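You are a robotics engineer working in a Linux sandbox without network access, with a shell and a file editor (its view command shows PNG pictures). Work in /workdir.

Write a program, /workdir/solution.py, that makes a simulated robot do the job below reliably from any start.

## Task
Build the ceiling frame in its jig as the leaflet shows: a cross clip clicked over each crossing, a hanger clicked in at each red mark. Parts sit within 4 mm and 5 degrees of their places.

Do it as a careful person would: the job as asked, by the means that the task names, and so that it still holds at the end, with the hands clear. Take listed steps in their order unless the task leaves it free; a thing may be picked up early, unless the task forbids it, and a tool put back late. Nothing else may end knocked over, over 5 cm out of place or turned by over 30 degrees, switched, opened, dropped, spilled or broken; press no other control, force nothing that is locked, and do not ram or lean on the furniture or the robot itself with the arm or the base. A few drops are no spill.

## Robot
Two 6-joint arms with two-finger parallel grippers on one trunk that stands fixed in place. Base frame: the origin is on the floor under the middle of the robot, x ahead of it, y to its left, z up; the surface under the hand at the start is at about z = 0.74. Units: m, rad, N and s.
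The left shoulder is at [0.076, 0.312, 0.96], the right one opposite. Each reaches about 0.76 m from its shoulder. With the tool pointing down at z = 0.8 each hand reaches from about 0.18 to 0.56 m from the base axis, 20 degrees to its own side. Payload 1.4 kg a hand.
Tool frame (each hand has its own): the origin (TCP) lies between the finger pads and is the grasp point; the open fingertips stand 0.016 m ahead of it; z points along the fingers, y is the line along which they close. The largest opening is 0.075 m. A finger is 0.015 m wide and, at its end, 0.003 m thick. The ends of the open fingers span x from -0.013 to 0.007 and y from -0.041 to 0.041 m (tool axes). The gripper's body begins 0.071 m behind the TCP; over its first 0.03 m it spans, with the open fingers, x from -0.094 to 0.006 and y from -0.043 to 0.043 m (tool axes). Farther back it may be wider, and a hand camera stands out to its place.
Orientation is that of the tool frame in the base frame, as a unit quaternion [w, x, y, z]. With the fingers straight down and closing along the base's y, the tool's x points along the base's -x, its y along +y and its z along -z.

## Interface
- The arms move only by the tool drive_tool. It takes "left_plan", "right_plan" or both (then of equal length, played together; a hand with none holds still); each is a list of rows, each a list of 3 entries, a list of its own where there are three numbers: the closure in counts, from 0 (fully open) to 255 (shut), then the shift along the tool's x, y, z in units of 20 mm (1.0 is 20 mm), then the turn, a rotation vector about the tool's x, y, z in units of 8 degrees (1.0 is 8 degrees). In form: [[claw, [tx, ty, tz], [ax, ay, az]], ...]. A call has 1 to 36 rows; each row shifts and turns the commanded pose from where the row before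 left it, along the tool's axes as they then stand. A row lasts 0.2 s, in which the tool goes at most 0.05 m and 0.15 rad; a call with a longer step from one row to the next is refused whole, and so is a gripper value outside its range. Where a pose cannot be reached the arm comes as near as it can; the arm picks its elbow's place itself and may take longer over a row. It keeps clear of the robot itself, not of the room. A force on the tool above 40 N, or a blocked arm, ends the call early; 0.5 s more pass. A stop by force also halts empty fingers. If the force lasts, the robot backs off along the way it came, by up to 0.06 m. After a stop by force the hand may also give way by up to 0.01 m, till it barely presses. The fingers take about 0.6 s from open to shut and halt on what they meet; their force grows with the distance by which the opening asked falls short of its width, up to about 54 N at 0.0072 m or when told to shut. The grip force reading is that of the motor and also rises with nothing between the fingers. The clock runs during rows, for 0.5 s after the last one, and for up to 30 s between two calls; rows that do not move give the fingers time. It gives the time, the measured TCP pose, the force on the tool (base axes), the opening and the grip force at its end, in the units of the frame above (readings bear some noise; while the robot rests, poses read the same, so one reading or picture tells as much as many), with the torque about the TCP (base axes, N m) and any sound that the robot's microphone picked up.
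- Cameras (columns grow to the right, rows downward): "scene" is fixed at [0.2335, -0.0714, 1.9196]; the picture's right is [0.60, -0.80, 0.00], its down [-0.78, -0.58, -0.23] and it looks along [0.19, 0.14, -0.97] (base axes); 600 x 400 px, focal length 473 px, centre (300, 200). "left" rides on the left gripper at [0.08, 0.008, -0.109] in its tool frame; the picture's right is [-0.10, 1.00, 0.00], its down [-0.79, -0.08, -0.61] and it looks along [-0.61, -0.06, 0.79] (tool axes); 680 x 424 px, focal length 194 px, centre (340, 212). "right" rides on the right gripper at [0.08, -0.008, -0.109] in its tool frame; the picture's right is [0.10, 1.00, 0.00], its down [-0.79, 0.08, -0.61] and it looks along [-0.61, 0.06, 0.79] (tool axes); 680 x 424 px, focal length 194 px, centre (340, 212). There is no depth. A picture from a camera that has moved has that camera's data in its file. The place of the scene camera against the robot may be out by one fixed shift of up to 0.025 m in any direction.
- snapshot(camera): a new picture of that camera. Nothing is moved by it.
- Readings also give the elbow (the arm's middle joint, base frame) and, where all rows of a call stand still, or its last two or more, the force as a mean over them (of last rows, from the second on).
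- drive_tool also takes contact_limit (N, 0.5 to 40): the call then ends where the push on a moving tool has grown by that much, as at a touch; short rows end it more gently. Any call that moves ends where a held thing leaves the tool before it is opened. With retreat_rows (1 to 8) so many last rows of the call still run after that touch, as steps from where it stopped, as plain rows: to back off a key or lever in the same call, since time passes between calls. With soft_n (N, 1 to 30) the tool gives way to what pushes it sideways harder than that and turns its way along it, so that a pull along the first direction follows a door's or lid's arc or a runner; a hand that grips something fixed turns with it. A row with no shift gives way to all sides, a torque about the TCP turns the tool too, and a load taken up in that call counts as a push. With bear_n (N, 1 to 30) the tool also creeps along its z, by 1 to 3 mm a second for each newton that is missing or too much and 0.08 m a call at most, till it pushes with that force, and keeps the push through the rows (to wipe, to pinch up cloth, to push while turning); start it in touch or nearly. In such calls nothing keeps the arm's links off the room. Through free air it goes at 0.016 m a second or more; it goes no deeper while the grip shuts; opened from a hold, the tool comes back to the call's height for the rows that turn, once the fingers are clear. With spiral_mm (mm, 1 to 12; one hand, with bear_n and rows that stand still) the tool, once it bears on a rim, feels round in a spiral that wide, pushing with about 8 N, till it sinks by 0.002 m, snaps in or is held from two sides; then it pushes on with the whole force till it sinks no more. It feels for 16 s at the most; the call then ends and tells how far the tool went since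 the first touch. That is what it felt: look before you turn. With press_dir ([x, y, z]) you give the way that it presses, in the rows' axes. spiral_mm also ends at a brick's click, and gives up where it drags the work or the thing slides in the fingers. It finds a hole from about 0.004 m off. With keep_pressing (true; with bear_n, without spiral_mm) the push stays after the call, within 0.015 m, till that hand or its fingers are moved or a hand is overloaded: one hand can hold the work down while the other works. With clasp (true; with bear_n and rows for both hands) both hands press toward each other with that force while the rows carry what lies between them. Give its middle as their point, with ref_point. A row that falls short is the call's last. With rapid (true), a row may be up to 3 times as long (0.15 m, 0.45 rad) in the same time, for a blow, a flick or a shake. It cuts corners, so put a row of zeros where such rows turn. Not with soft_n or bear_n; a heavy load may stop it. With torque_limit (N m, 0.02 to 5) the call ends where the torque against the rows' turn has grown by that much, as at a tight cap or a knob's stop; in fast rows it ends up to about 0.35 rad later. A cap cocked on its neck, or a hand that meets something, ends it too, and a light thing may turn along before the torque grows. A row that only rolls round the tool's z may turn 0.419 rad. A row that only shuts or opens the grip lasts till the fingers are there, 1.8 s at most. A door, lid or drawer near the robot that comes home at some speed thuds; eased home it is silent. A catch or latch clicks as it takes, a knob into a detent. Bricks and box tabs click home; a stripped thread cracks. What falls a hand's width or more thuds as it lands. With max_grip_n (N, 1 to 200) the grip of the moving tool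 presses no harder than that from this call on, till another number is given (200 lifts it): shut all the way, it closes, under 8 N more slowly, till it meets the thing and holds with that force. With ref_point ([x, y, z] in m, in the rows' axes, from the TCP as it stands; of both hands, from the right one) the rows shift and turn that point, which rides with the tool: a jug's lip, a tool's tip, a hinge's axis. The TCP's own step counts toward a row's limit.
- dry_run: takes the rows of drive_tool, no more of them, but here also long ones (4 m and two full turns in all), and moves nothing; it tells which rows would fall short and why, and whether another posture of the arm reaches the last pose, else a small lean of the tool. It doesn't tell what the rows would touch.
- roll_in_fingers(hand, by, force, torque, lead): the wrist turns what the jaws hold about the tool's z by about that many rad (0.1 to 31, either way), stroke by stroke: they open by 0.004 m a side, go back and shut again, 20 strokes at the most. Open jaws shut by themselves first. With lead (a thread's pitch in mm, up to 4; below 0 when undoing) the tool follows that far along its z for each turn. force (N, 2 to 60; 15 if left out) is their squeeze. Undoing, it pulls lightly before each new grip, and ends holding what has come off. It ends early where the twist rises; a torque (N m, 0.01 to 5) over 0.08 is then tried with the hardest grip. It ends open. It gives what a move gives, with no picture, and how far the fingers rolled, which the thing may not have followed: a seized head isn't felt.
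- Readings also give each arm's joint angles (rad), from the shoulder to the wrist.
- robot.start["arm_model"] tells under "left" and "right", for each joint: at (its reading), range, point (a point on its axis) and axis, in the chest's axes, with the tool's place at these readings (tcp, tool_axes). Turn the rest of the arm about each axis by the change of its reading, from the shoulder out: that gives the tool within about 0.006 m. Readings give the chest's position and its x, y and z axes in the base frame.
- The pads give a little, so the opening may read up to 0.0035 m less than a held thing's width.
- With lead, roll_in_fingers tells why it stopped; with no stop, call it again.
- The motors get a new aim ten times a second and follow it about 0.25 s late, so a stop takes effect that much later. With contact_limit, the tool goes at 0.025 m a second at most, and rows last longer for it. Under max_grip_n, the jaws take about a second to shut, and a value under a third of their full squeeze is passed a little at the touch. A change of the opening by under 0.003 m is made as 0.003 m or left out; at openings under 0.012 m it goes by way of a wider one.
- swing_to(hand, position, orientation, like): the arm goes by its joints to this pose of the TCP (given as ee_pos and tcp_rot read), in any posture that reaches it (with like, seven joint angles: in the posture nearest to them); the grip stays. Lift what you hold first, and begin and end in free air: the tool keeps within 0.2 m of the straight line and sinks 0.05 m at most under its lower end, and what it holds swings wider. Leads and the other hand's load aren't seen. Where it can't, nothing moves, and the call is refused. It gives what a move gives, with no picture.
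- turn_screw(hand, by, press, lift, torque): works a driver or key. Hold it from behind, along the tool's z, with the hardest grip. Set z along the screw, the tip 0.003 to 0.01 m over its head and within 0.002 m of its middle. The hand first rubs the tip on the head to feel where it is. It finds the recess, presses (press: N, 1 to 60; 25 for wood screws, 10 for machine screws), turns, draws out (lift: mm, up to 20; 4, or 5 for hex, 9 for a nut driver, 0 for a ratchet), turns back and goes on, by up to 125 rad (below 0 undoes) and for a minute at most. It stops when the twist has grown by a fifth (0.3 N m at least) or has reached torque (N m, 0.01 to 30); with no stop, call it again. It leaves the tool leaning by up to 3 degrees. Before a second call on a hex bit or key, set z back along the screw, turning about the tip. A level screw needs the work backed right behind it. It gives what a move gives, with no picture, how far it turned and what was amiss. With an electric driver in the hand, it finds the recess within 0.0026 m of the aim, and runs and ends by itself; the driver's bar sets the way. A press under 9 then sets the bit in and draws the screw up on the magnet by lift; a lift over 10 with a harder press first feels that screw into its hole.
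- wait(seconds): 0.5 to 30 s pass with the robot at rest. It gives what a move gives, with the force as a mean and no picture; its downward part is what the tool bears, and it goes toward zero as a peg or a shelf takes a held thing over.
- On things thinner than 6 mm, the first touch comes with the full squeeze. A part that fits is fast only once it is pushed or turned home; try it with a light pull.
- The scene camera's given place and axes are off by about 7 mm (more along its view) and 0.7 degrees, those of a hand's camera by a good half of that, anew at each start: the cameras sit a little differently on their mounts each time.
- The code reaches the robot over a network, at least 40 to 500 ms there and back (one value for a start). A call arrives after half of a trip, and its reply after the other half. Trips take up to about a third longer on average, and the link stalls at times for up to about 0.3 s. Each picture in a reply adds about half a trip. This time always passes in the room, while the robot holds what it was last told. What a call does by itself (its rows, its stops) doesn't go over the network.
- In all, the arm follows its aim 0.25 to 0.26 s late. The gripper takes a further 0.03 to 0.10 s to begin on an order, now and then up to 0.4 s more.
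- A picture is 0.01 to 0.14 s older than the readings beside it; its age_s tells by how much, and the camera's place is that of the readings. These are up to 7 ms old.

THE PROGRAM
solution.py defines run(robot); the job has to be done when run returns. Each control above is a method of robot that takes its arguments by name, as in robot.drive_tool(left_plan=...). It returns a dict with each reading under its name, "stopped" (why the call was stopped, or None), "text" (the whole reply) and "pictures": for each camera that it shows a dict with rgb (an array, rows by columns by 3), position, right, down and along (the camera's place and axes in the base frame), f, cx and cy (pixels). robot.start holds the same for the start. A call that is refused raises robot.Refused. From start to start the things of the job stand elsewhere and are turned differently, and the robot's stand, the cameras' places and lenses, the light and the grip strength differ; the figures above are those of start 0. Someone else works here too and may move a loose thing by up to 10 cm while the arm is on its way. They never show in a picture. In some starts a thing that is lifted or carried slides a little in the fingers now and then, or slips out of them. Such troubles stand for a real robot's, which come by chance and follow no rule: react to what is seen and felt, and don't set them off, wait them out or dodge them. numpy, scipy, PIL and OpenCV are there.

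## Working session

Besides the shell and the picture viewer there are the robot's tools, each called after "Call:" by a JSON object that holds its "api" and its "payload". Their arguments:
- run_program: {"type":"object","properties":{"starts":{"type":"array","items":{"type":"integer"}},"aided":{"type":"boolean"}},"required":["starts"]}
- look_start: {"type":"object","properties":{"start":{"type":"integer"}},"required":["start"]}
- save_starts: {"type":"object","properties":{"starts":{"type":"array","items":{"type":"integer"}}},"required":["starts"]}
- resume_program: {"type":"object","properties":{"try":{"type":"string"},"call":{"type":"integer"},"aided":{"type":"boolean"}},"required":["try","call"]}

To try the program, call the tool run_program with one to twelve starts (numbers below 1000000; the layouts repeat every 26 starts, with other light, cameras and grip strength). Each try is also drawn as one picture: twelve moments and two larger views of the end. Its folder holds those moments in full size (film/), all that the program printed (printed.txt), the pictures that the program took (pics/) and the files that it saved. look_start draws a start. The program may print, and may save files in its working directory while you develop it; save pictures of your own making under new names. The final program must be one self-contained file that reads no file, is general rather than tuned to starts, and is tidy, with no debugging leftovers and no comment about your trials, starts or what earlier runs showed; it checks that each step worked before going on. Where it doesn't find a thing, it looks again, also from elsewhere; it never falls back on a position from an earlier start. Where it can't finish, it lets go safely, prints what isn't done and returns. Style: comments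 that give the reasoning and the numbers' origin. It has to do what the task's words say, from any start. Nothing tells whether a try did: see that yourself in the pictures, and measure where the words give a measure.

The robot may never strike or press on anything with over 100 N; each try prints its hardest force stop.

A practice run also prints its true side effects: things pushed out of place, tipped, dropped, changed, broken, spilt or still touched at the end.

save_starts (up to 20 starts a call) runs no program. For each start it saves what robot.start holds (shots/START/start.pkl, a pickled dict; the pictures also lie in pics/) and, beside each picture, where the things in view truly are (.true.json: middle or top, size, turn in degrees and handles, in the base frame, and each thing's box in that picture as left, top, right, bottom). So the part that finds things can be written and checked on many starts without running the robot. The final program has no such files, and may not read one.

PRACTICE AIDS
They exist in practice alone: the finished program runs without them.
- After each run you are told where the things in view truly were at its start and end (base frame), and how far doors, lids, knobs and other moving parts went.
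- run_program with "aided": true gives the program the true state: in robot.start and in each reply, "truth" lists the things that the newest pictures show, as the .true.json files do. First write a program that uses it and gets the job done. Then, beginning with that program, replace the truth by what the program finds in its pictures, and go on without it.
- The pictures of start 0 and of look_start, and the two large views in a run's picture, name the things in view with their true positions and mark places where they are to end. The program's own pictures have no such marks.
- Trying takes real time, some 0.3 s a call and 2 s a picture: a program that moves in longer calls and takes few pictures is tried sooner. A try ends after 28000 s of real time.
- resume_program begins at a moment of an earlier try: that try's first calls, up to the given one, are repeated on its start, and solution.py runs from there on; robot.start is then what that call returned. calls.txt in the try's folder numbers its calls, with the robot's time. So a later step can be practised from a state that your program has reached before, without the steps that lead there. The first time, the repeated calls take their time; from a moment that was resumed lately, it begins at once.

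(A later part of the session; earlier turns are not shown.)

```bash
cd /workdir && cat src/d_arm.py src/e_room.py
```

```text
# ---------------------------------------------------------------------------------------------
# An arm. Lengths and limits are those of robot.start["arm_model"]. The joints are counted as
# azimuth, shoulder, elbow, wrist pitch, wrist yaw (0 when straight) and roll.
# ---------------------------------------------------------------------------------------------

UPPER, FORE, FORE_OFFSET, WRIST = 0.264, 0.245, 0.06, 0.0739
TCP_FROM_WRIST = np.array([0.044, 0, 0.1664])
LOWEST = np.array([-2.2, -1.0, 0.3, -1.536, -1.536, -2.06])   # below 0.3 the elbow is straight
HIGHEST = np.array([2.2, 2.06, 3.05, 1.536, 1.536, 2.06])
# Room kept to the limits: for the readings' error, and at the elbow for control near full reach.
RESERVE = np.array([0, 0.1, 0.3, 0.12, 0.12, 0.12])
# Each joint is a spring towards its aim (N m / rad, from the force read while pressing on a top).
STIFFNESS = np.array([80, 80, 80, 10, 10, 10])
# Friction holds a joint 3 to 10 mrad behind its aim. A run-up, always from the same side and from
# above, makes that lag the same each time: the hand then lands within about 0.6 mm.
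RUN_UP = np.outer([1, 1, 0.66, 0.33, 0], [-14, -30, -25, 25, -16, -16]) * 1e-3


def chain(q):
    """Tool pose, and a point and the axis of each joint, from the foot of the shoulder."""
    q = np.moveaxis(np.asarray(q, float), -1, 0)
    base = about(2, q[0])
    upper, fore, link = (base @ about(1, a) for a in np.cumsum(q[1:4], 0))
    shoulder = base[..., 0] * 0.02
    elbow = shoulder + upper[..., 2] * UPPER
    bend = elbow + fore[..., 2] * FORE - fore[..., 0] * FORE_OFFSET
    wrist = bend + link[..., 2] * WRIST
    R = link @ about(0, q[4]) @ about(2, q[5])
    points = np.stack([0 * shoulder, shoulder, elbow, bend, wrist, wrist], -2)
    axes = np.stack([base[..., 2], *[base[..., 1]] * 3, link[..., 0], R[..., 2]], -2)
    return pose(wrist + R @ TCP_FROM_WRIST, R), points, axes


def unchain(T):
    """Joint angles (elbow up) for tool poses. Out of reach, the elbow comes out straight."""
    R = T[..., :3, :3]
    wrist = T[..., :3, 3] - R @ TCP_FROM_WRIST
    azimuth = np.arctan2(wrist[..., 1], wrist[..., 0])
    A = about(2, -azimuth) @ R
    lean = np.arctan2(A[..., 0, 2], A[..., 2, 2]) % (2 * math.pi)
    yaw = -np.arcsin(np.clip(A[..., 1, 2], -1, 1))
    roll = np.arctan2(A[..., 1, 0], A[..., 1, 1])
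    r = norm(wrist[..., :2]) - 0.02 - WRIST * np.sin(lean)
    z = wrist[..., 2] - WRIST * np.cos(lean)
    fore = math.hypot(FORE, FORE_OFFSET)
    fold = np.arccos(np.clip((r * r + z * z - UPPER ** 2 - fore ** 2) / (2 * UPPER * fore), -1, 1))
    shoulder = np.arctan2(r, z) - np.arctan2(fore * np.sin(fold), UPPER + fore * np.cos(fold))
    elbow = fold + math.atan2(FORE_OFFSET, FORE)
    return np.stack([azimuth, shoulder, elbow, lean - shoulder - elbow, yaw, roll], -1)


def within_limits(q, reserve=1.0):
    return ((q > LOWEST + reserve * RESERVE) & (q < HIGHEST - reserve * RESERVE)).all(-1)


class Trouble(Exception):
    """A step did not go as planned."""


class Arm:
    """Moves one hand and knows where it truly is.

    The readings are out by some degrees. Every sight of the jig tells the true pose of the hand,
    and a model of the errors is fitted to these: a shift of the arm's foot, an offset and a sag
    at each joint, and an offset of the tool."""
    PRIOR = np.r_[np.array([15, 15, 2]) * MM, np.full(6, 2.5 * DEG), np.array([0.01, 3, 3, 5, 5, 5]) * DEG,
                  np.full(3, 1 * MM), np.full(3, 0.3 * DEG)]
    FLOOR = spread(0.8, 0.2)      # what the model does not explain

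    def __init__(self, link, hand):
        self.link, self.hand = link, hand
        self.side = 1 if hand == "left" else -1
        self.foot = np.array([0.06, 0.3 * self.side, 0.96])
        # The camera's place on the hand as the task gives it, until the fingers tell it better.
        axes = np.array([[-0.0974 * self.side, -0.7873, -0.6089], [0.9952, -0.077 * self.side, -0.0597 * self.side],
                         [0, -0.6118, 0.791]])
        self.mount = pose((0.08, 0.008 * self.side, -0.1095), rot(rotvec(axes)))
        self.errors, self.errors_doubt = np.zeros(len(self.PRIOR)), np.diag(self.PRIOR ** 2)
        self.sightings = []
        self.trim = np.eye(4)         # what the latest sight of the jig adds to the model, hereabouts
        self.claw = 0
        self.aim = self.read_joints   # the readings that the joints are expected to come to

    # -- readings --

    def reading(self, name):
        return self.link.state[f"{self.hand}_{name}"]

    @property
    def opening(self):
        return self.reading("opening")

    @property
    def read_joints(self):
        w, x, y, z = self.reading("tcp_rot")
        return unchain(pose(self.reading("ee_pos") - self.foot, Rotation.from_quat([x, y, z, w]).as_matrix()))

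    @property
    def joints(self):
        return self.read_joints + self.bend(self.read_joints, self.errors)

    @property
    def tool(self):
        return self.forward(self.joints)

    # -- the model --

    @staticmethod
    def bend(q, errors):
        """True minus read joint angles. The sag goes with the lever that the hand's weight has."""
        T, points, axes = chain(q)
        weight = T[..., None, :3, 3] + (T[..., :3, :3] @ (-0.03, 0, -0.11))[..., None, :]
        return errors[3:9] + errors[9:15] * (np.cross(weight - points, -UP) * axes).sum(-1)

    def model(self, q, errors):
        return pose(self.foot + errors[:3]) @ chain(q)[0] @ nudge(np.eye(4), errors[15:])

    def forward(self, q):
        return self.trim @ self.model(q, self.errors)

    def backward(self, T):
        return unchain(pose(-self.foot - self.errors[:3]) @ inv(self.trim) @ T @ inv(nudge(np.eye(4), self.errors[15:])))

    def predict(self, read):
        """True tool poses for joint readings, and how they change with the model's numbers."""
        T, *moved = (self.model(read + self.bend(read, e), e)
                     for e in [self.errors, *(self.errors + 1e-5 * np.eye(len(self.errors)))])
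        return T, np.stack([gap(M, T) for M in moved], -1) / 1e-5

    def doubt(self, read):
        J = self.predict(read)[1]
        return J @ self.errors_doubt @ J.T + self.FLOOR

    def learn(self, true_tool, covariance):
        """Takes in a sighting of the present pose; it replaces an earlier one from much the same."""
        here = self.read_joints
        self.sightings = [s for s in self.sightings if np.abs(s[0] - here).max() > 0.12]
        self.sightings.append((here, true_tool, np.linalg.inv(np.linalg.cholesky(covariance + self.FLOOR))))
        read, seen, whiten = map(np.array, zip(*self.sightings))
        for turn in range(4):
            T, J = self.predict(read)
            miss, J = (whiten @ gap(seen, T)[..., None])[..., 0], whiten @ J
            trust = 1 / np.sqrt(1 + (norm(miss) / 6) ** 2) if turn else np.ones(len(miss))
            miss, J = (miss * trust[:, None]).ravel(), np.concatenate(J * trust[:, None, None])
            self.errors_doubt = np.linalg.inv(J.T @ J + np.diag(self.PRIOR ** -2))
            self.errors = self.errors + self.errors_doubt @ (J.T @ miss - self.errors / self.PRIOR ** 2)
        self.trim = true_tool @ inv(self.predict(here)[0])

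    # -- moving --

    def send(self, steps, **options):
        """Plays rows, given as 4 x 4 steps in the tool frame."""
        rows = [[self.claw, (S[:3, 3] / 0.02).tolist(), (rotvec(S[:3, :3]) / (8 * DEG)).tolist()] for S in steps]
        for k in range(0, len(rows), 36):
            stopped = self.link.drive({f"{self.hand}_plan": rows[k:k + 36], **options})
            if stopped:
                self.aim = self.read_joints
                raise Trouble(stopped)

    def play(self, aims):
        """Aims the joints at these readings, one in each row."""
        T = chain(np.array([self.aim, *aims]))[0]
        self.send(inv(T[:-1]) @ T[1:])
        self.aim = aims[-1]

    def as_read(self, q):
        return q - self.bend(q - self.bend(q, self.errors), self.errors)

    def paced(self, aims, stride):
        """Rows along a finely spaced path of aims, within the limits of a row."""
        aims = np.array([self.aim, *aims])
        T = chain(aims)[0]
        steps = gap(T[1:], T[:-1])
        effort = np.maximum(norm(steps[:, :3]) / stride, norm(steps[:, 3:]) / 0.14)
        clock = np.r_[0, np.cumsum(np.maximum(effort, np.abs(np.diff(aims, axis=0)).max(1) / 0.2) + 1e-9)]
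        marks = np.linspace(0, clock[-1], math.ceil(clock[-1]) + 1)
        if len(marks) > 3:        # half-length rows at both ends soften the start and the stop
            marks = np.sort(np.r_[marks, marks[1] / 2, marks[-1] - marks[1] / 2])
        return np.stack([np.interp(marks[1:], clock, joint) for joint in aims.T], -1)

    def follow(self, path, stride=0.04, run_up=False):
        """Goes along a finely spaced path of true joint angles. What the hand is still off after
        a run-up comes from its weight, and is made up for from there on."""
        aims = self.paced(self.as_read(path), stride)
        self.play(np.r_[aims, aims[-1] + RUN_UP] if run_up else aims)
        if run_up:
            self.aim = self.read_joints

    def line(self, goal, stride=0.02, run_up=False):
        """Goes straight to a true tool pose."""
        start = self.forward(self.aim + self.bend(self.aim, self.errors))
        self.follow(self.backward(nudge(start, np.outer(np.linspace(0, 1, 9)[1:], gap(goal, start)))), stride, run_up)

    def settle(self, goal, tolerance=1 * MM, tries=2):
        """Height counts half: it is the least repeatable, and the least important."""
        for _ in range(tries):
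            self.line(goal, run_up=True)
            miss = gap(goal, self.tool)
            if norm(miss[:3] * (1, 1, 0.5)) < tolerance and norm(miss[3:]) * 0.12 < tolerance:
                break

    def arrive(self, goal):
        """Goes straight to a pose from a settled one. Gives how far it stays short along the fingers."""
        for aim in range(2):
            start = self.forward(self.aim + self.bend(self.aim, self.errors))
            short = (inv(self.tool) @ goal)[2, 3]
            if not aim or 1.5 * MM < short < 6 * MM:
                self.line(start @ pose(short * UP) if aim else goal, 0.01)
        return (inv(self.tool) @ goal)[2, 3]

    def bearing(self, tools, spot, force):
        """Aims that make the hand, held at these poses, push with a force at a spot (tool frame).

        Aiming the hand beyond what it touches would tilt it and drag it outward by a centimetre.
        Instead each joint's spring is wound up by just the torque that this force puts on it."""
        read = self.as_read(self.backward(tools))
        T, points, axes = chain(read)
        torque = (np.cross(carry(T, spot[None]) - points, np.asarray(force)[..., None, :]) * axes).sum(-1)
        return read + torque / STIFFNESS

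    def set_opening(self, width, **options):
        self.claw = int(np.clip(round(255 * (1 - width / 0.075)), 0, 255))
        self.send([np.eye(4)], **options)

    def look(self):
        return Picture(self.link.snapshot(self.hand), self.tool, self.mount, self.opening, self.doubt(self.read_joints))


class Link:
    """The robot's calls, with the latest readings and the sounds heard."""

    def __init__(self, robot):
        self.robot, self.state = robot, robot.start
        self.snapped = False

    def drive(self, arguments):
        self.state = self.robot.drive_tool(**arguments)
        self.snapped |= "snap" in self.state["text"]
        return self.state["stopped"]

    def snapshot(self, camera):
        return self.robot.snapshot(camera=camera)["pictures"][camera]


# ---------------------------------------------------------------------------------------------
# Keeping clear: the hand is a cloud of balls, everything else is boxes.
# ---------------------------------------------------------------------------------------------

def finger_balls():
    """(x, y, z, radius) in mm, row by row up the finger; higher balls include a margin."""
    balls = []
    for z, back, front, radius in ((14.3, -2, 1, 1.5), (11, -6, 5, 1.5), (7, -10.5, 5, 1.5), (2, -14, 5, 1.8),
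                                   (-4, -18, 4.5, 2.3), (-10, -22, 4, 3), (-17, -25, 3, 4),
                                   (-26, -30, 2, 6), (-38, -40, 0, 9), (-55, -65, -3, 14)):
        count = 1 + math.ceil((front - back) / max(6, 1.8 * radius))
        balls += [(x, radius, z, radius) for x in np.linspace(back, front, count)]
    return np.array(balls)


FINGER_BALLS = finger_balls()
BODY_BALLS = np.array([*[(x, y, -90, 23) for x in (-12, -44, -76) for y in (-38, 0, 38)],
                       (-44, 0, -125, 40), (-44, 0, -166, 42),                    # motors
                       (83, 0, -112, 31), (45, 0, -125, 24), (10, 0, -130, 24)]) * MM  # camera, bracket
HAND_RADII = np.r_[np.tile(FINGER_BALLS[:, 3], 2) * MM, BODY_BALLS[:, 3]]


def room(P, radii, bodies, table=True):
    """For each row of balls, the least distance from the bodies and the table (up to 40 mm)."""
    free = np.minimum(P[..., 2] - TABLE - radii if table else np.full(P.shape[:-1], 1.0), 0.04)
    radii = np.broadcast_to(radii, free.shape)
    for shape, T in bodies:
        Q = carry(inv(T), P)
        near = np.maximum(shape.lo - Q, Q - shape.hi).max(-1) < radii + 0.04
        if near.any():
            free[near] = np.minimum(free[near], shape.distance(Q[near]) - radii[near])
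    return free.min(-1)


def hand_balls(tools, opening):
    """Centres of the hand's balls at a row of tool poses; opening may differ by row."""
    fingers = on_fingers(FINGER_BALLS[:, :3], 0)
    fingers = fingers + np.multiply.outer(np.ones(len(tools)) * opening / 2, np.sign(fingers) * (0, 1, 0))
    return np.concatenate([carry(tools, fingers), carry(tools, BODY_BALLS[:, :3])], 1)


def hand_room(arm, q, opening, bodies):
    """Clearance of hand, wrist and forearm at joint angles q (n x 6)."""
    joints = chain(q)[1] + arm.foot
    links = np.stack([joints[:, 3] + s * (joints[:, 2] - joints[:, 3]) for s in (0, 0.2, 0.4)], 1)
    return room(np.concatenate([hand_balls(arm.forward(q), opening), links], 1), np.r_[HAND_RADII, [0.045] * 3], bodies)


def find_route(arm, goal, bodies, load=None):
    """A path of joint angles to the goal angles that keeps 20 mm clear, except near its ends.

    load holds the points of a carried part, in the tool frame. The lowest route is preferred,
    so that a part that slips has not far to fall."""
    def clearance(q):
        free = hand_room(arm, q, arm.opening, bodies)
        return free if load is None else np.minimum(free, room(carry(arm.forward(q), load), 0, bodies))

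    def lifted(q, height):
        T = arm.forward(q)
        above = arm.backward(raised(T, height))
        if within_limits(above, 0.5):
            return above
        return q - np.eye(6)[1] * height / max(0.3, norm(T[:2, 3] - arm.foot[:2]))

    start = arm.joints
    ends = clearance(np.array([start, goal])) - 2 * MM
    heights = sorted(((a, b) for a in (0, 0.03, 0.06, 0.1, 0.15) for b in (0, 0.03, 0.06, 0.1, 0.15)), key=sum)
    options = [[lifted(start, a), lifted(goal, b)] for a, b in heights]
    for k in range(150):
        via = lifted((start + goal) / 2, 0.12) + RNG.normal(size=6) * (0.1 + k / 300)
        options.append([lifted(start, RNG.uniform(0, 0.15)), via, lifted(goal, RNG.uniform(0, 0.15))])
    for vias in options:
        corners = np.array([start, *vias, goal])
        path = np.concatenate([np.linspace(a, b, 1 + math.ceil(np.abs(b - a).max() / 0.03))[1:]
                               for a, b in zip(corners, corners[1:])] + [[goal]])
        path = np.concatenate([[start], path])
        way = np.r_[0, np.cumsum(norm(np.diff(arm.forward(path)[:, :3, 3], axis=0)))]
        need = np.minimum(0.02, np.minimum(ends[0] + 0.15 * way, ends[1] + 0.15 * (way[-1] - way)))
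        if within_limits(corners[1:-1], -0.5).all() and all(
                (clearance(path[::k]) >= need[::k]).all() for k in (5, 1)):
            return path
    return None
```

```bash
cd /workdir && cat src/f_search.py src/g_plan.py
```

```text
# ---------------------------------------------------------------------------------------------
# Searching for parts whose place is not known: many poses are tried against several pictures.
# ---------------------------------------------------------------------------------------------

class Ground:
    """A height map of the table and of what is known to lie on it."""
    CELL, CORNER, SIZE = 2 * MM, np.array([0, -1.2]), (600, 1200)

    def __init__(self, bodies):
        self.height = np.full(self.SIZE, TABLE, np.float32)
        for body in bodies:
            self.add(*body)

    def add(self, shape, T):
        for box in shape.boxes:
            corners = carry(T, np.stack(np.meshgrid(*box.T), -1).reshape(-1, 3))
            outline = cv2.convexHull(self.cells(corners)[:, ::-1].copy())
            top = cv2.fillConvexPoly(np.zeros_like(self.height), outline, corners[:, 2].max())
            self.height = np.maximum(self.height, top)

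    def taken(self, shape, T):
        """Whether something else lies where this would lie."""
        P = shape.middle + 0.8 * (shape.points - shape.middle)
        return (self.under(carry(T, P)) > TABLE + MM).mean() > 0.15

    def cells(self, P):
        return np.rint((P[..., :2] - self.CORNER) / self.CELL).astype(np.int32)

    def under(self, P):
        return self.height[tuple(np.moveaxis(np.clip(self.cells(P), 0, np.subtract(self.SIZE, 1)), -1, 0))]

    def drop(self, shape, poses):
        """Lowers each pose until it touches, and lets it tip for as long as its middle sinks."""
        P = shape.points[::max(1, len(shape.points) // 50)] - shape.middle

        def lowered(T):
            Q = carry(T, P)
            return raised(T, (self.under(Q) - Q[..., 2]).max(1)[:, None])

        poses = lowered(poses @ pose(shape.middle))
        uneven = np.nonzero(np.ptp(self.under(carry(poses, P)), axis=1) > 0)[0]
        for angle in np.repeat([12, 6, 3, 1.5], 3) * DEG if len(uneven) else ():
            tipped = lowered(nudge(poses[uneven], RNG.normal(size=(len(uneven), 6)) * (0, 0, 0, angle, angle, 0)))
            lower = tipped[:, 2, 3] < poses[uneven, 2, 3]
            poses[uneven[lower]] = tipped[lower]
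        return poses @ pose(-shape.middle)


def rate_across(pictures, shape, P, D, poses, tolerance):
    """The mean of each pose's two best ratings, among the pictures that show it from near by."""
    middles = carry(poses, shape.middle[None])[:, 0]
    ratings = np.full((len(pictures) + 2, len(poses)), 0.25)
    for rating, pic in zip(ratings, pictures):
        distance = norm(middles - pic.camera[:3, 3])
        near = np.nonzero(distance < 0.45)[0]
        near = near[pic.shows(middles[near], [])]
        if len(near):
            # Far off, a pixel is coarse, and any pose finds edges: the tolerance shrinks to match.
            for group, scale in ((near[distance[near] < 0.32], 1), (near[distance[near] >= 0.32], 0.7)):
                if len(group):
                    rating[group] = pic.rate(P, D, poses[group], tolerance * scale)
    return np.sort(ratings, 0)[-2:].mean(0)


def propose(pictures, shape, rest, lo, hi, ground, tipping, count):
    """The likeliest poses of a shape that lies on this rest, with its middle between lo and hi."""
    from_above = ~shape.hides(inv(rest)[:3, 2] * 10, shape.points)
    order = RNG.permutation(np.nonzero(from_above)[0])
    P, D = shape.points[order], shape.directions[order]
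    # One pose per 8 x 8 mm, and per turn that moves the part's ends by 10 mm.
    arm = norm((shape.hi - shape.lo) @ np.abs(rest[:2, :3].T)) / 2
    turns = math.pi if abs(rest[2, 2]) > 0.9 else 2 * math.pi
    total = int(np.prod((hi - lo) / (8 * MM)) * turns * max(arm, 0.05) / 0.01)
    poses, ratings = [], []
    for first in range(0, total, 20000):
        u = np.outer(np.arange(first, first + 20000), 1.22074408 ** -np.arange(1.0, 4)) % 1   # an even spread
        T = pose(np.c_[lo + u[:, :2] * (hi - lo), np.full(len(u), TABLE)], about(2, u[:, 2] * turns)) @ rest
        T = ground.drop(shape, T) if tipping else T[ground.under(T[:, :3, 3]) < TABLE + MM]
        rating = rate_across(pictures, shape, P[:30], D[:30], T, 6)
        best = np.argsort(-rating)[:max(200, 3000 * 20000 // total)]
        poses.append(T[best])
        ratings.append(rating[best])
    poses, rating = np.concatenate(poses), np.concatenate(ratings)
    scatter = np.array([3 * MM, 3 * MM, tipping * 1.5 * MM, *[tipping * 2 * MM / arm] * 2, 3 * MM / arm])
    for keep, tolerance, size in ((1500, 4, 1), (500, 3, 0.5), (200, 3, 0.3)):
        # Each survivor is replaced by the best of its variants, so that no part crowds out another.
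        poses = np.repeat(poses[np.argsort(-rating)[:keep]], 8, 0) @ pose(shape.middle)
        poses = nudge(poses, RNG.normal(size=(len(poses), 6)) * scatter * size) @ pose(-shape.middle)
        rating = rate_across(pictures, shape, P[:70], D[:70], poses, tolerance).reshape(-1, 8)
        poses, rating = poses[rating.argmax(1) + 8 * np.arange(len(rating))], rating.max(1)
        rating[~leading(poses, rating, shape, 3)] = 0
    return [(rating[k], poses[k]) for k in np.argsort(-rating * leading(poses, rating, shape, 1))[:count]]


def leading(poses, rating, shape, count):
    """Marks the poses that have fewer than count better ones close by."""
    middles, axes = carry(poses, shape.middle[None])[:, 0], poses[:, :3, 0]
    close = (cdist(middles, middles) < 12 * MM) & (np.abs(axes @ axes.T) > math.cos(15 * DEG))
    return (close & (rating > rating[:, None])).sum(1) < count


def verify(pictures, shape, T, bodies, tipping):
    """Fits a proposed pose in the three pictures that show it best, and joins the results."""
    P = carry(T, shape.points[::3])
    worth = [pic.shows(P, [(shape, T), *bodies]).mean() / norm(P.mean(0) - pic.camera[:3, 3]) ** 2 for pic in pictures]
    views = [k for k in np.argsort(worth)[-3:] if worth[k] > max(0.8, 0.25 * max(worth))]
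    if not views:
        return Match(T)
    doubt = spread((2.5, 2.5, 0.5 + 2 * tipping), (0.3 + 3 * tipping, 0.3 + 3 * tipping, 3))
    matches = [locate(pictures[k], shape, T, doubt + pictures[k].doubt(T), bodies, tries=300, keep=1) for k in views]
    weights = np.array([worth[k] for k in views])
    score = np.average([m.score for m in matches], weights=weights)
    weights *= [m.score ** 4 + 1e-9 for m in matches]
    return Match(nudge(T, np.average([gap(m.pose, T) for m in matches], 0, weights)), score)


def search(pictures, shape, rests, count, lo, hi, bodies, tipping=False, least=0.6):
    """Up to count poses of a shape, with its middle between lo and hi, among the known bodies.
    With tipping, it may also lie on top of them. Real parts score about 0.8, chance about 0.45."""
    ground, found, doubtful = Ground(bodies), [], []

    def accept(match, score):
        if match.score > score and len(found) < count and (tipping or not ground.taken(shape, match.pose)):
            found.append(match.pose)
            ground.add(shape, match.pose)

    proposals = [p for rest in rests for p in propose(pictures, shape, rest, lo, hi, ground, tipping, 40)]
    for rating, T in sorted(proposals, key=lambda p: -p[0]):
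        if len(found) < count and len(doubtful) < 25 and (tipping or not ground.taken(shape, T)):
            doubtful.append(verify(pictures, shape, T, bodies + [(shape, S) for S in found], tipping))
            accept(doubtful[-1], 0.85 if tipping else 0.76)
            log(f"   {shape.name} {rating:.2f} {doubtful[-1].score:.2f} {np.round(T[:3, 3], 3)} {T[2, 2]:.1f}")  #DEV
    for match in sorted(doubtful, key=lambda m: -m.score):
        accept(match, least)
    return found


def find_leaflet(pictures, jig):
    """The leaflet stands behind the jig and faces the robot."""
    places = jig @ grid(np.arange(0.2, 0.4, 0.008), np.arange(-0.12, 0.12, 0.008), np.arange(-9, 10, 1.5) * DEG, 0)
    places = places @ LEAFLET_ON_FOOT
    return places[sum(pic.rate(LEAFLET.points[::3], LEAFLET.directions[::3], places, 4) for pic in pictures).argmax()]


# ---------------------------------------------------------------------------------------------
# Which hand takes which part how, and where it is set down in between if it needs a new grip.
# ---------------------------------------------------------------------------------------------

PAD = np.array([-1, 0, 7.5]) * MM  # the spot of the pads that is laid on a part, 8 mm from the tip
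FINGERTIP = np.array([0, 0, 15.5]) * MM
LIFT = 35 * MM                     # a part is first lifted straight up by this much
REGRIP = 1.5                       # cost of setting a part down, against that of awkward grips
HALF_TURN = pose(R=about(2, math.pi))   # every part looks the same after this


def backed(tools, distance):
    """Tool poses drawn back along the fingers."""
    return tools @ pose(-np.multiply.outer(distance, UP))


def lean(tools):
    return np.arccos(np.clip(-tools[..., 2, 2], -1, 1))


class Kind:
    """A sort of part: its shape, the ways to hold it and the ways it can lie on a flat top."""

    def __init__(self, shape, grips, rests, steepest, rims, snaps):
        """grips: (closing axis, width, spot, skew, cost). A skewed grip is not square to the part:
        it reaches farther, but serves only to fetch the part. steepest: the tool's largest lean
        at the seat. rims: (height over the seat, sideways reach in x and y, dip in x and y) of
        each narrow place on the way in, see Job.pass_rim."""
        self.shape, self.steepest, self.snaps = shape, steepest * DEG, snaps
        self.rims = [[np.multiply(value, MM) for value in rim] for rim in rims]
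        self.rests = []
        for turn in np.multiply(rests, DEG):
            T = pose(-rot(turn) @ shape.middle, rot(turn))
            self.rests.append(raised(T, -carry(T, shape.points)[:, 2].min()))
        found = [(about(2, skewed * DEG) @ about(axis, turn) @ tool_axes(yaw), spot, width, skewed, cost)
                 for axis, width, spot, skewed, cost in grips
                 for yaw in ((90, -90), (0, 180))[axis] for turn in np.arange(0, 360, 7.5) * DEG]
        R, spots, widths, skews, costs = map(np.array, zip(*found))
        grasps, widths = pose(spots * MM - R @ PAD, R), widths * MM             # tool in part frame
        own = [(shape, np.eye(4))]
        hand = hand_balls(grasps, widths + 8 * MM)
        over_table = np.array([room(carry(raised(rest, TABLE), hand), HAND_RADII, []) for rest in self.rests])
        keep = (room(hand, HAND_RADII, own, table=False) > 1.5 * MM) & (over_table > 1.5 * MM).any(0)
        self.grasps, self.widths, self.costs, self.square = grasps[keep], widths[keep], costs[keep], skews[keep] == 0
        self.on_rest = over_table[:, keep] > 1.5 * MM
        # How far the hand must draw back until even the shut fingers would be clear of the part.
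        ways = np.arange(10, 100, 5) * MM
        touch = [room(hand_balls(backed(self.grasps, way), 0), HAND_RADII, own, table=False) < 2 * MM for way in ways]
        self.depths = (ways[:, None] * touch).max(0) + 5 * MM


def channel_kind(shape):
    grips = [(1, 47, (x, 0, 11.5), 0, (x / 60) ** 2) for x in range(-80, 81, 20)]
    return Kind(shape, grips, [(0, 0, 0)], 45, [(10, (3, 3), (4, 3))], snaps=False)


SHORTS, LONGS = channel_kind(SHORT), channel_kind(LONG)
# A clip goes on over the long channel's lips first, and then between those of the short one.
CLIPS = Kind(CLIP, [(0, 52, (0, 0, 21), 0, 0), (1, 36, (0, 0, 26.5), 0, 0.2),
                    *[(0, 52, (0, y, z), 0, 1) for y, z in ((9, 15), (-9, 15), (0, 9))],
                    *[(1, 36, (x, 0, 16), 0, 1) for x in (-23, 23)],
                    *[(0, 57, (0, 0, 21), a, 0.8) for a in (-15, 15)], *[(1, 42, (0, 0, 26.5), a, 0.8) for a in (-15, 15)]],
             [(0, 0, 0), (90, 0, 0), (0, 90, 0), (180, 0, 0)], 35,
             [(27.7, (2.5, 0), (-3, 0)), (9.7, (0, 2.5), (0, 2.5))], snaps=True)
# A hanger is held by its stem. Lying, it rests on the edge of its foot and on the stem's end.
# It goes in between the lips first, and then between the two tabs on the channel's floor.
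HANGERS = Kind(HANGER, [(axis, width, (o * axis, o * (1 - axis), z), 0, abs(o) / 30 + (z - 55) ** 2 / 4000)
                        for axis, width in ((0, 14), (1, 12)) for o in (-3, 0, 3) for z in (45, 60, 75, 90)],
               [(0, 0, 0), (0, 96, 0), (98, 0, 0)], 25,
               [(16.7, (0, 2.5), (0, 2.5)), (5, (2.5, 0), (2, 0))], snaps=True)


class Part:
    def __init__(self, kind, T):
        self.kind, self.pose = kind, T
        self.seat = None          # the seat that it has been put in
        self.misses = 0           # failed attempts on it

    @property
    def body(self):
        return self.kind.shape, self.pose


def strain(arm, tools, reserve=1.0):
    """How awkward tool poses are for an arm; infinite if it can't take them."""
    q = arm.backward(tools)
    cost = (lean(tools) / (60 * DEG)) ** 2 + 4 * np.maximum(1.0 - q[..., 2], 0) ** 2
    cost += np.maximum(np.abs(q[..., 5]) - 1.5, 0) + np.maximum(np.abs(q[..., 3:5]).max(-1) - 1.1, 0)
    return np.where(within_limits(q, reserve) & (lean(tools) < 91 * DEG), cost, np.inf)


def hold_costs(arm, tools, widths, depths, bodies, reserve=1.0):
    """The same, given that the open hand must fit in, draw back and lift among these bodies."""
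    cost = strain(arm, tools, reserve)
    widths, depths = np.broadcast_to(widths, cost.shape), np.broadcast_to(depths, cost.shape)
    for stop in (tools, raised(tools, LIFT), backed(tools, depths / 2), backed(tools, depths + 10 * MM)):
        ok = np.isfinite(cost)
        if ok.any():
            q = arm.backward(stop[ok])
            free = hand_room(arm, q, widths[ok] + 8 * MM, bodies)
            fits = within_limits(q, reserve / 2) & (free > (2 * reserve - 1) * 1.5 * MM)
            cost[ok] += np.where(fits, np.maximum(1 - free / (3.5 * MM), 0) * 0.3, np.inf)
    return cost


def seat_costs(arm, kind, seats, grasps, widths, depths, bodies, reserve=1.0):
    """For each grasp, the cost of the best seat and that seat's pose."""
    poses = np.array([S @ turn for S in seats for turn in (np.eye(4), HALF_TURN)])
    slant = lean(poses[:, None] @ grasps)
    cost = np.full(slant.shape, np.inf)
    for k, S in enumerate(poses):
        ok = slant[k] < kind.steepest + (1 - reserve) * 10 * DEG
        cost[k, ok] = hold_costs(arm, S @ grasps[ok], widths[ok], depths[ok], bodies, reserve)
    cost += (slant / kind.steepest) ** 2
    return cost.min(0), poses[cost.argmin(0)]


class Plan:
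    """The cheapest way to get one part of a kind into one of some seats.

    Every grasp of every arm has a cost to go: that of seating the part with it, or of setting
    the part down somewhere and going on from there with a new grasp, up to three times."""

    def __init__(self, arms, jig, kind, seats, bodies):
        self.arms, self.jig, self.kind, self.seats, self.bodies = arms, jig, kind, seats, bodies
        self.finish = np.array([seat_costs(arm, kind, seats, kind.grasps, kind.widths, kind.depths, bodies)[0]
                                for arm in arms]) + np.where(kind.square, 0, np.inf)
        self.places = None

    def picks(self, T, bodies):
        """Per arm and grasp, the cost of taking a part that lies at T."""
        kind = self.kind
        return np.array([hold_costs(arm, T @ kind.grasps, kind.widths, kind.depths, bodies) for arm in self.arms])

    def find_places(self):
        """Draws free places on the table and on the jig's plate. Their costs leave out the
        neighbours until a place comes into question."""
        kind, count = self.kind, 4000
        rest = RNG.integers(-len(kind.rests), min(3, len(kind.rests)), count).clip(0)
        # The table's near edge lies 0.17 m before the jig's middle.
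        xy = RNG.uniform((-0.13, -0.5), (0.25, 0.5), (count, 2))
        z = (np.abs(xy) < JIG.hi[:2]).all(1) * PLATE * MM
        places = self.jig @ pose(np.c_[xy, z], about(2, RNG.uniform(0, 2 * math.pi, count))) @ np.array(kind.rests)[rest]
        P = carry(places, kind.shape.points[::max(1, len(kind.shape.points) // 60)])
        free = room(P, 0, [(RAILS if shape is JIG else shape, T) for shape, T in self.bodies], table=False)
        ok = np.nonzero((free > 15 * MM) & (carry(inv(self.jig), P)[..., 0].min(1) > -0.15))[0][:700]
        self.places, self.checked = places[ok], np.zeros(len(ok), bool)
        self.tolls = REGRIP + 0.5 * (1 - free[ok] / 0.04)
        self.holds = np.full((len(ok), *self.finish.shape), np.inf, np.float32)
        for k, usable in enumerate(kind.on_rest[rest[ok]]):
            self.holds[k][:, usable] = [strain(arm, self.places[k] @ kind.grasps[usable]) for arm in self.arms]

    def solve(self, first):
        """first(to_go, onward) gives a cost and the place where its way first stops, if it does.
        The places on that way are checked, until the best way has only checked ones."""
        if self.places is None:
            self.find_places()
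        for _ in range(80):
            to_go = self.finish + self.kind.costs
            for _ in range(3):
                onward = (self.holds + to_go.astype(np.float32)).min((1, 2)) + self.tolls
                via = self.holds + onward[:, None, None].astype(np.float32)
                to_go = np.minimum(self.finish, via.min(0)) + self.kind.costs
            result, k = first(to_go, onward, via)
            for _ in range(3):
                if k is None or not self.checked[k]:
                    break
                arm, grasp = np.unravel_index((self.holds[k] + to_go).argmin(), to_go.shape)
                k = self.next_place(via, arm, grasp)
            if k is None or self.checked[k]:
                return result
            self.holds[k] = np.maximum(self.holds[k], self.picks(self.places[k], self.bodies))
            self.checked[k] = True
        return None

    def next_place(self, via, arm, grasp):
        k = via[:, arm, grasp].argmin()
        return k if via[k, arm, grasp] < self.finish[arm, grasp] else None

    def choose(self, parts, bodies_without):
        """The part to take next, with the arm and the index of the grasp; None if there is none."""
        starts = np.array([self.picks(part.pose, bodies_without(part)) + part.misses * 0.7 for part in parts])

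        def first(to_go, onward=None, via=None):
            total = starts + to_go
            part, arm, grasp = np.unravel_index(total.argmin(), total.shape)
            if np.isinf(total.min()):
                return None, None
            return (parts[part], self.arms[arm], grasp), None if via is None else self.next_place(via, arm, grasp)

        direct = self.finish + self.kind.costs
        return first(direct)[0] if (starts + direct).min() < REGRIP + 1 else self.solve(first)

    def destination(self, arm, grasp, index, may_seat=True):
        """Where a part goes that is held much as with the kind's grasp of this index: its pose
        there, and whether that is a seat. None if there is no such place."""
        kind, one = self.kind, slice(index, index + 1)
        (cost,), (seat,) = seat_costs(arm, kind, self.seats, grasp[None], kind.widths[one], kind.depths[one], self.bodies, 0.5)
        cost += 0 if may_seat and kind.square[index] else np.inf
        if cost < REGRIP + 1:
            return seat, True
        if self.places is None:
            self.find_places()
        puts = hold_costs(arm, self.places @ grasp, kind.widths[one], kind.depths[one], self.bodies, 0.7)

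        def first(to_go, onward, via):
            k = (puts + onward).argmin()
            if puts[k] + onward[k] < cost:
                return (self.places[k], False), k
            return (seat, True) if np.isfinite(cost) else None, None

        return self.solve(first)


def plan_rake(arms, part, bodies):
    """For a part that no grasp reaches: an arm, and where its shut fingertips press on the part
    and where they draw it to. Leaning far over on its side, the hand reaches 0.1 m farther."""
    shape, T = part.body
    # The tips go on the highest surface over the part's middle.
    plumb = carry(T, shape.middle[None]) + np.outer(np.arange(60, -20, -0.5) * MM, UP)
    spot = plumb[np.argmax((shape.distance(carry(inv(T), plumb)) < 0.5 * MM) | (plumb[:, 2] < TABLE))]
    yaw, pitch, roll = (a.ravel() for a in np.meshgrid(np.arange(-90, 91, 15), np.arange(0, 71, 10), (-90, -45, 0, 45, 90)))
    tools = pose(spot, tool_axes(yaw, pitch) @ about(2, roll * DEG)) @ pose(-FINGERTIP)
    clear = room(hand_balls(raised(tools, 4 * MM), 0), HAND_RADII, [part.body], table=False) > 0
    angle, length = (a.ravel() for a in np.meshgrid(np.arange(0, 360, 10) * DEG, np.arange(0.04, 0.17, 0.02)))
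    pulls = about(2, angle)[..., 0] * length[:, None]
    P = carry(T, shape.points[::max(1, len(shape.points) // 40)])
    free = np.min([room(P + share * pulls[:, None], 0, bodies, table=False) for share in np.linspace(0.25, 1, 7)], 0)
    best = (np.inf, None)
    for arm in arms:
        start = np.where(clear, hold_costs(arm, tools, -8 * MM, 10 * MM, bodies, 0.6), np.inf)
        left = norm((spot + pulls - arm.foot)[:, :2])
        for k in np.argsort(left + (free < 12 * MM))[:12] if np.isfinite(start).any() else ():
            if free[k] > 4 * MM and left[k] < norm((spot - arm.foot)[:2]) - 0.02:
                cost = start + 30 * left[k] + sum(hold_costs(arm, pose(share * pulls[k]) @ tools, -8 * MM, 10 * MM, bodies, 0.6)
                                                  for share in (0.5, 1)) / 4
                if cost.min() < best[0]:
                    best = (cost.min(), (arm, tools[cost.argmin()], pulls[k]))
    return best[1]


def seat_at(x, y, z, yaw):
    return pose(np.array([x, y, z]) * MM, about(2, yaw * DEG))


# The leaflet's steps 2 to 6, with the seats in the jig's frame. The far hangers go in first:
# standing, they would be in the hand's way.
STEPS = [(SHORTS, [seat_at(0, y, PLATE, 0) for y in (-PITCH, 0, PITCH)]),
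         (LONGS, [seat_at(x, 0, PLATE + 18, 90) for x in (-GAUGE, GAUGE)]),
         *[(CLIPS, [seat_at(x, y, PLATE + 36 - 27.7, 0) for y in (-PITCH, 0, PITCH)]) for x in (-GAUGE, GAUGE)],
         *[(HANGERS, [seat_at(x, y, PLATE + 19.3, 90) for y in (-MARK, MARK)]) for x in (GAUGE, -GAUGE)]]
```

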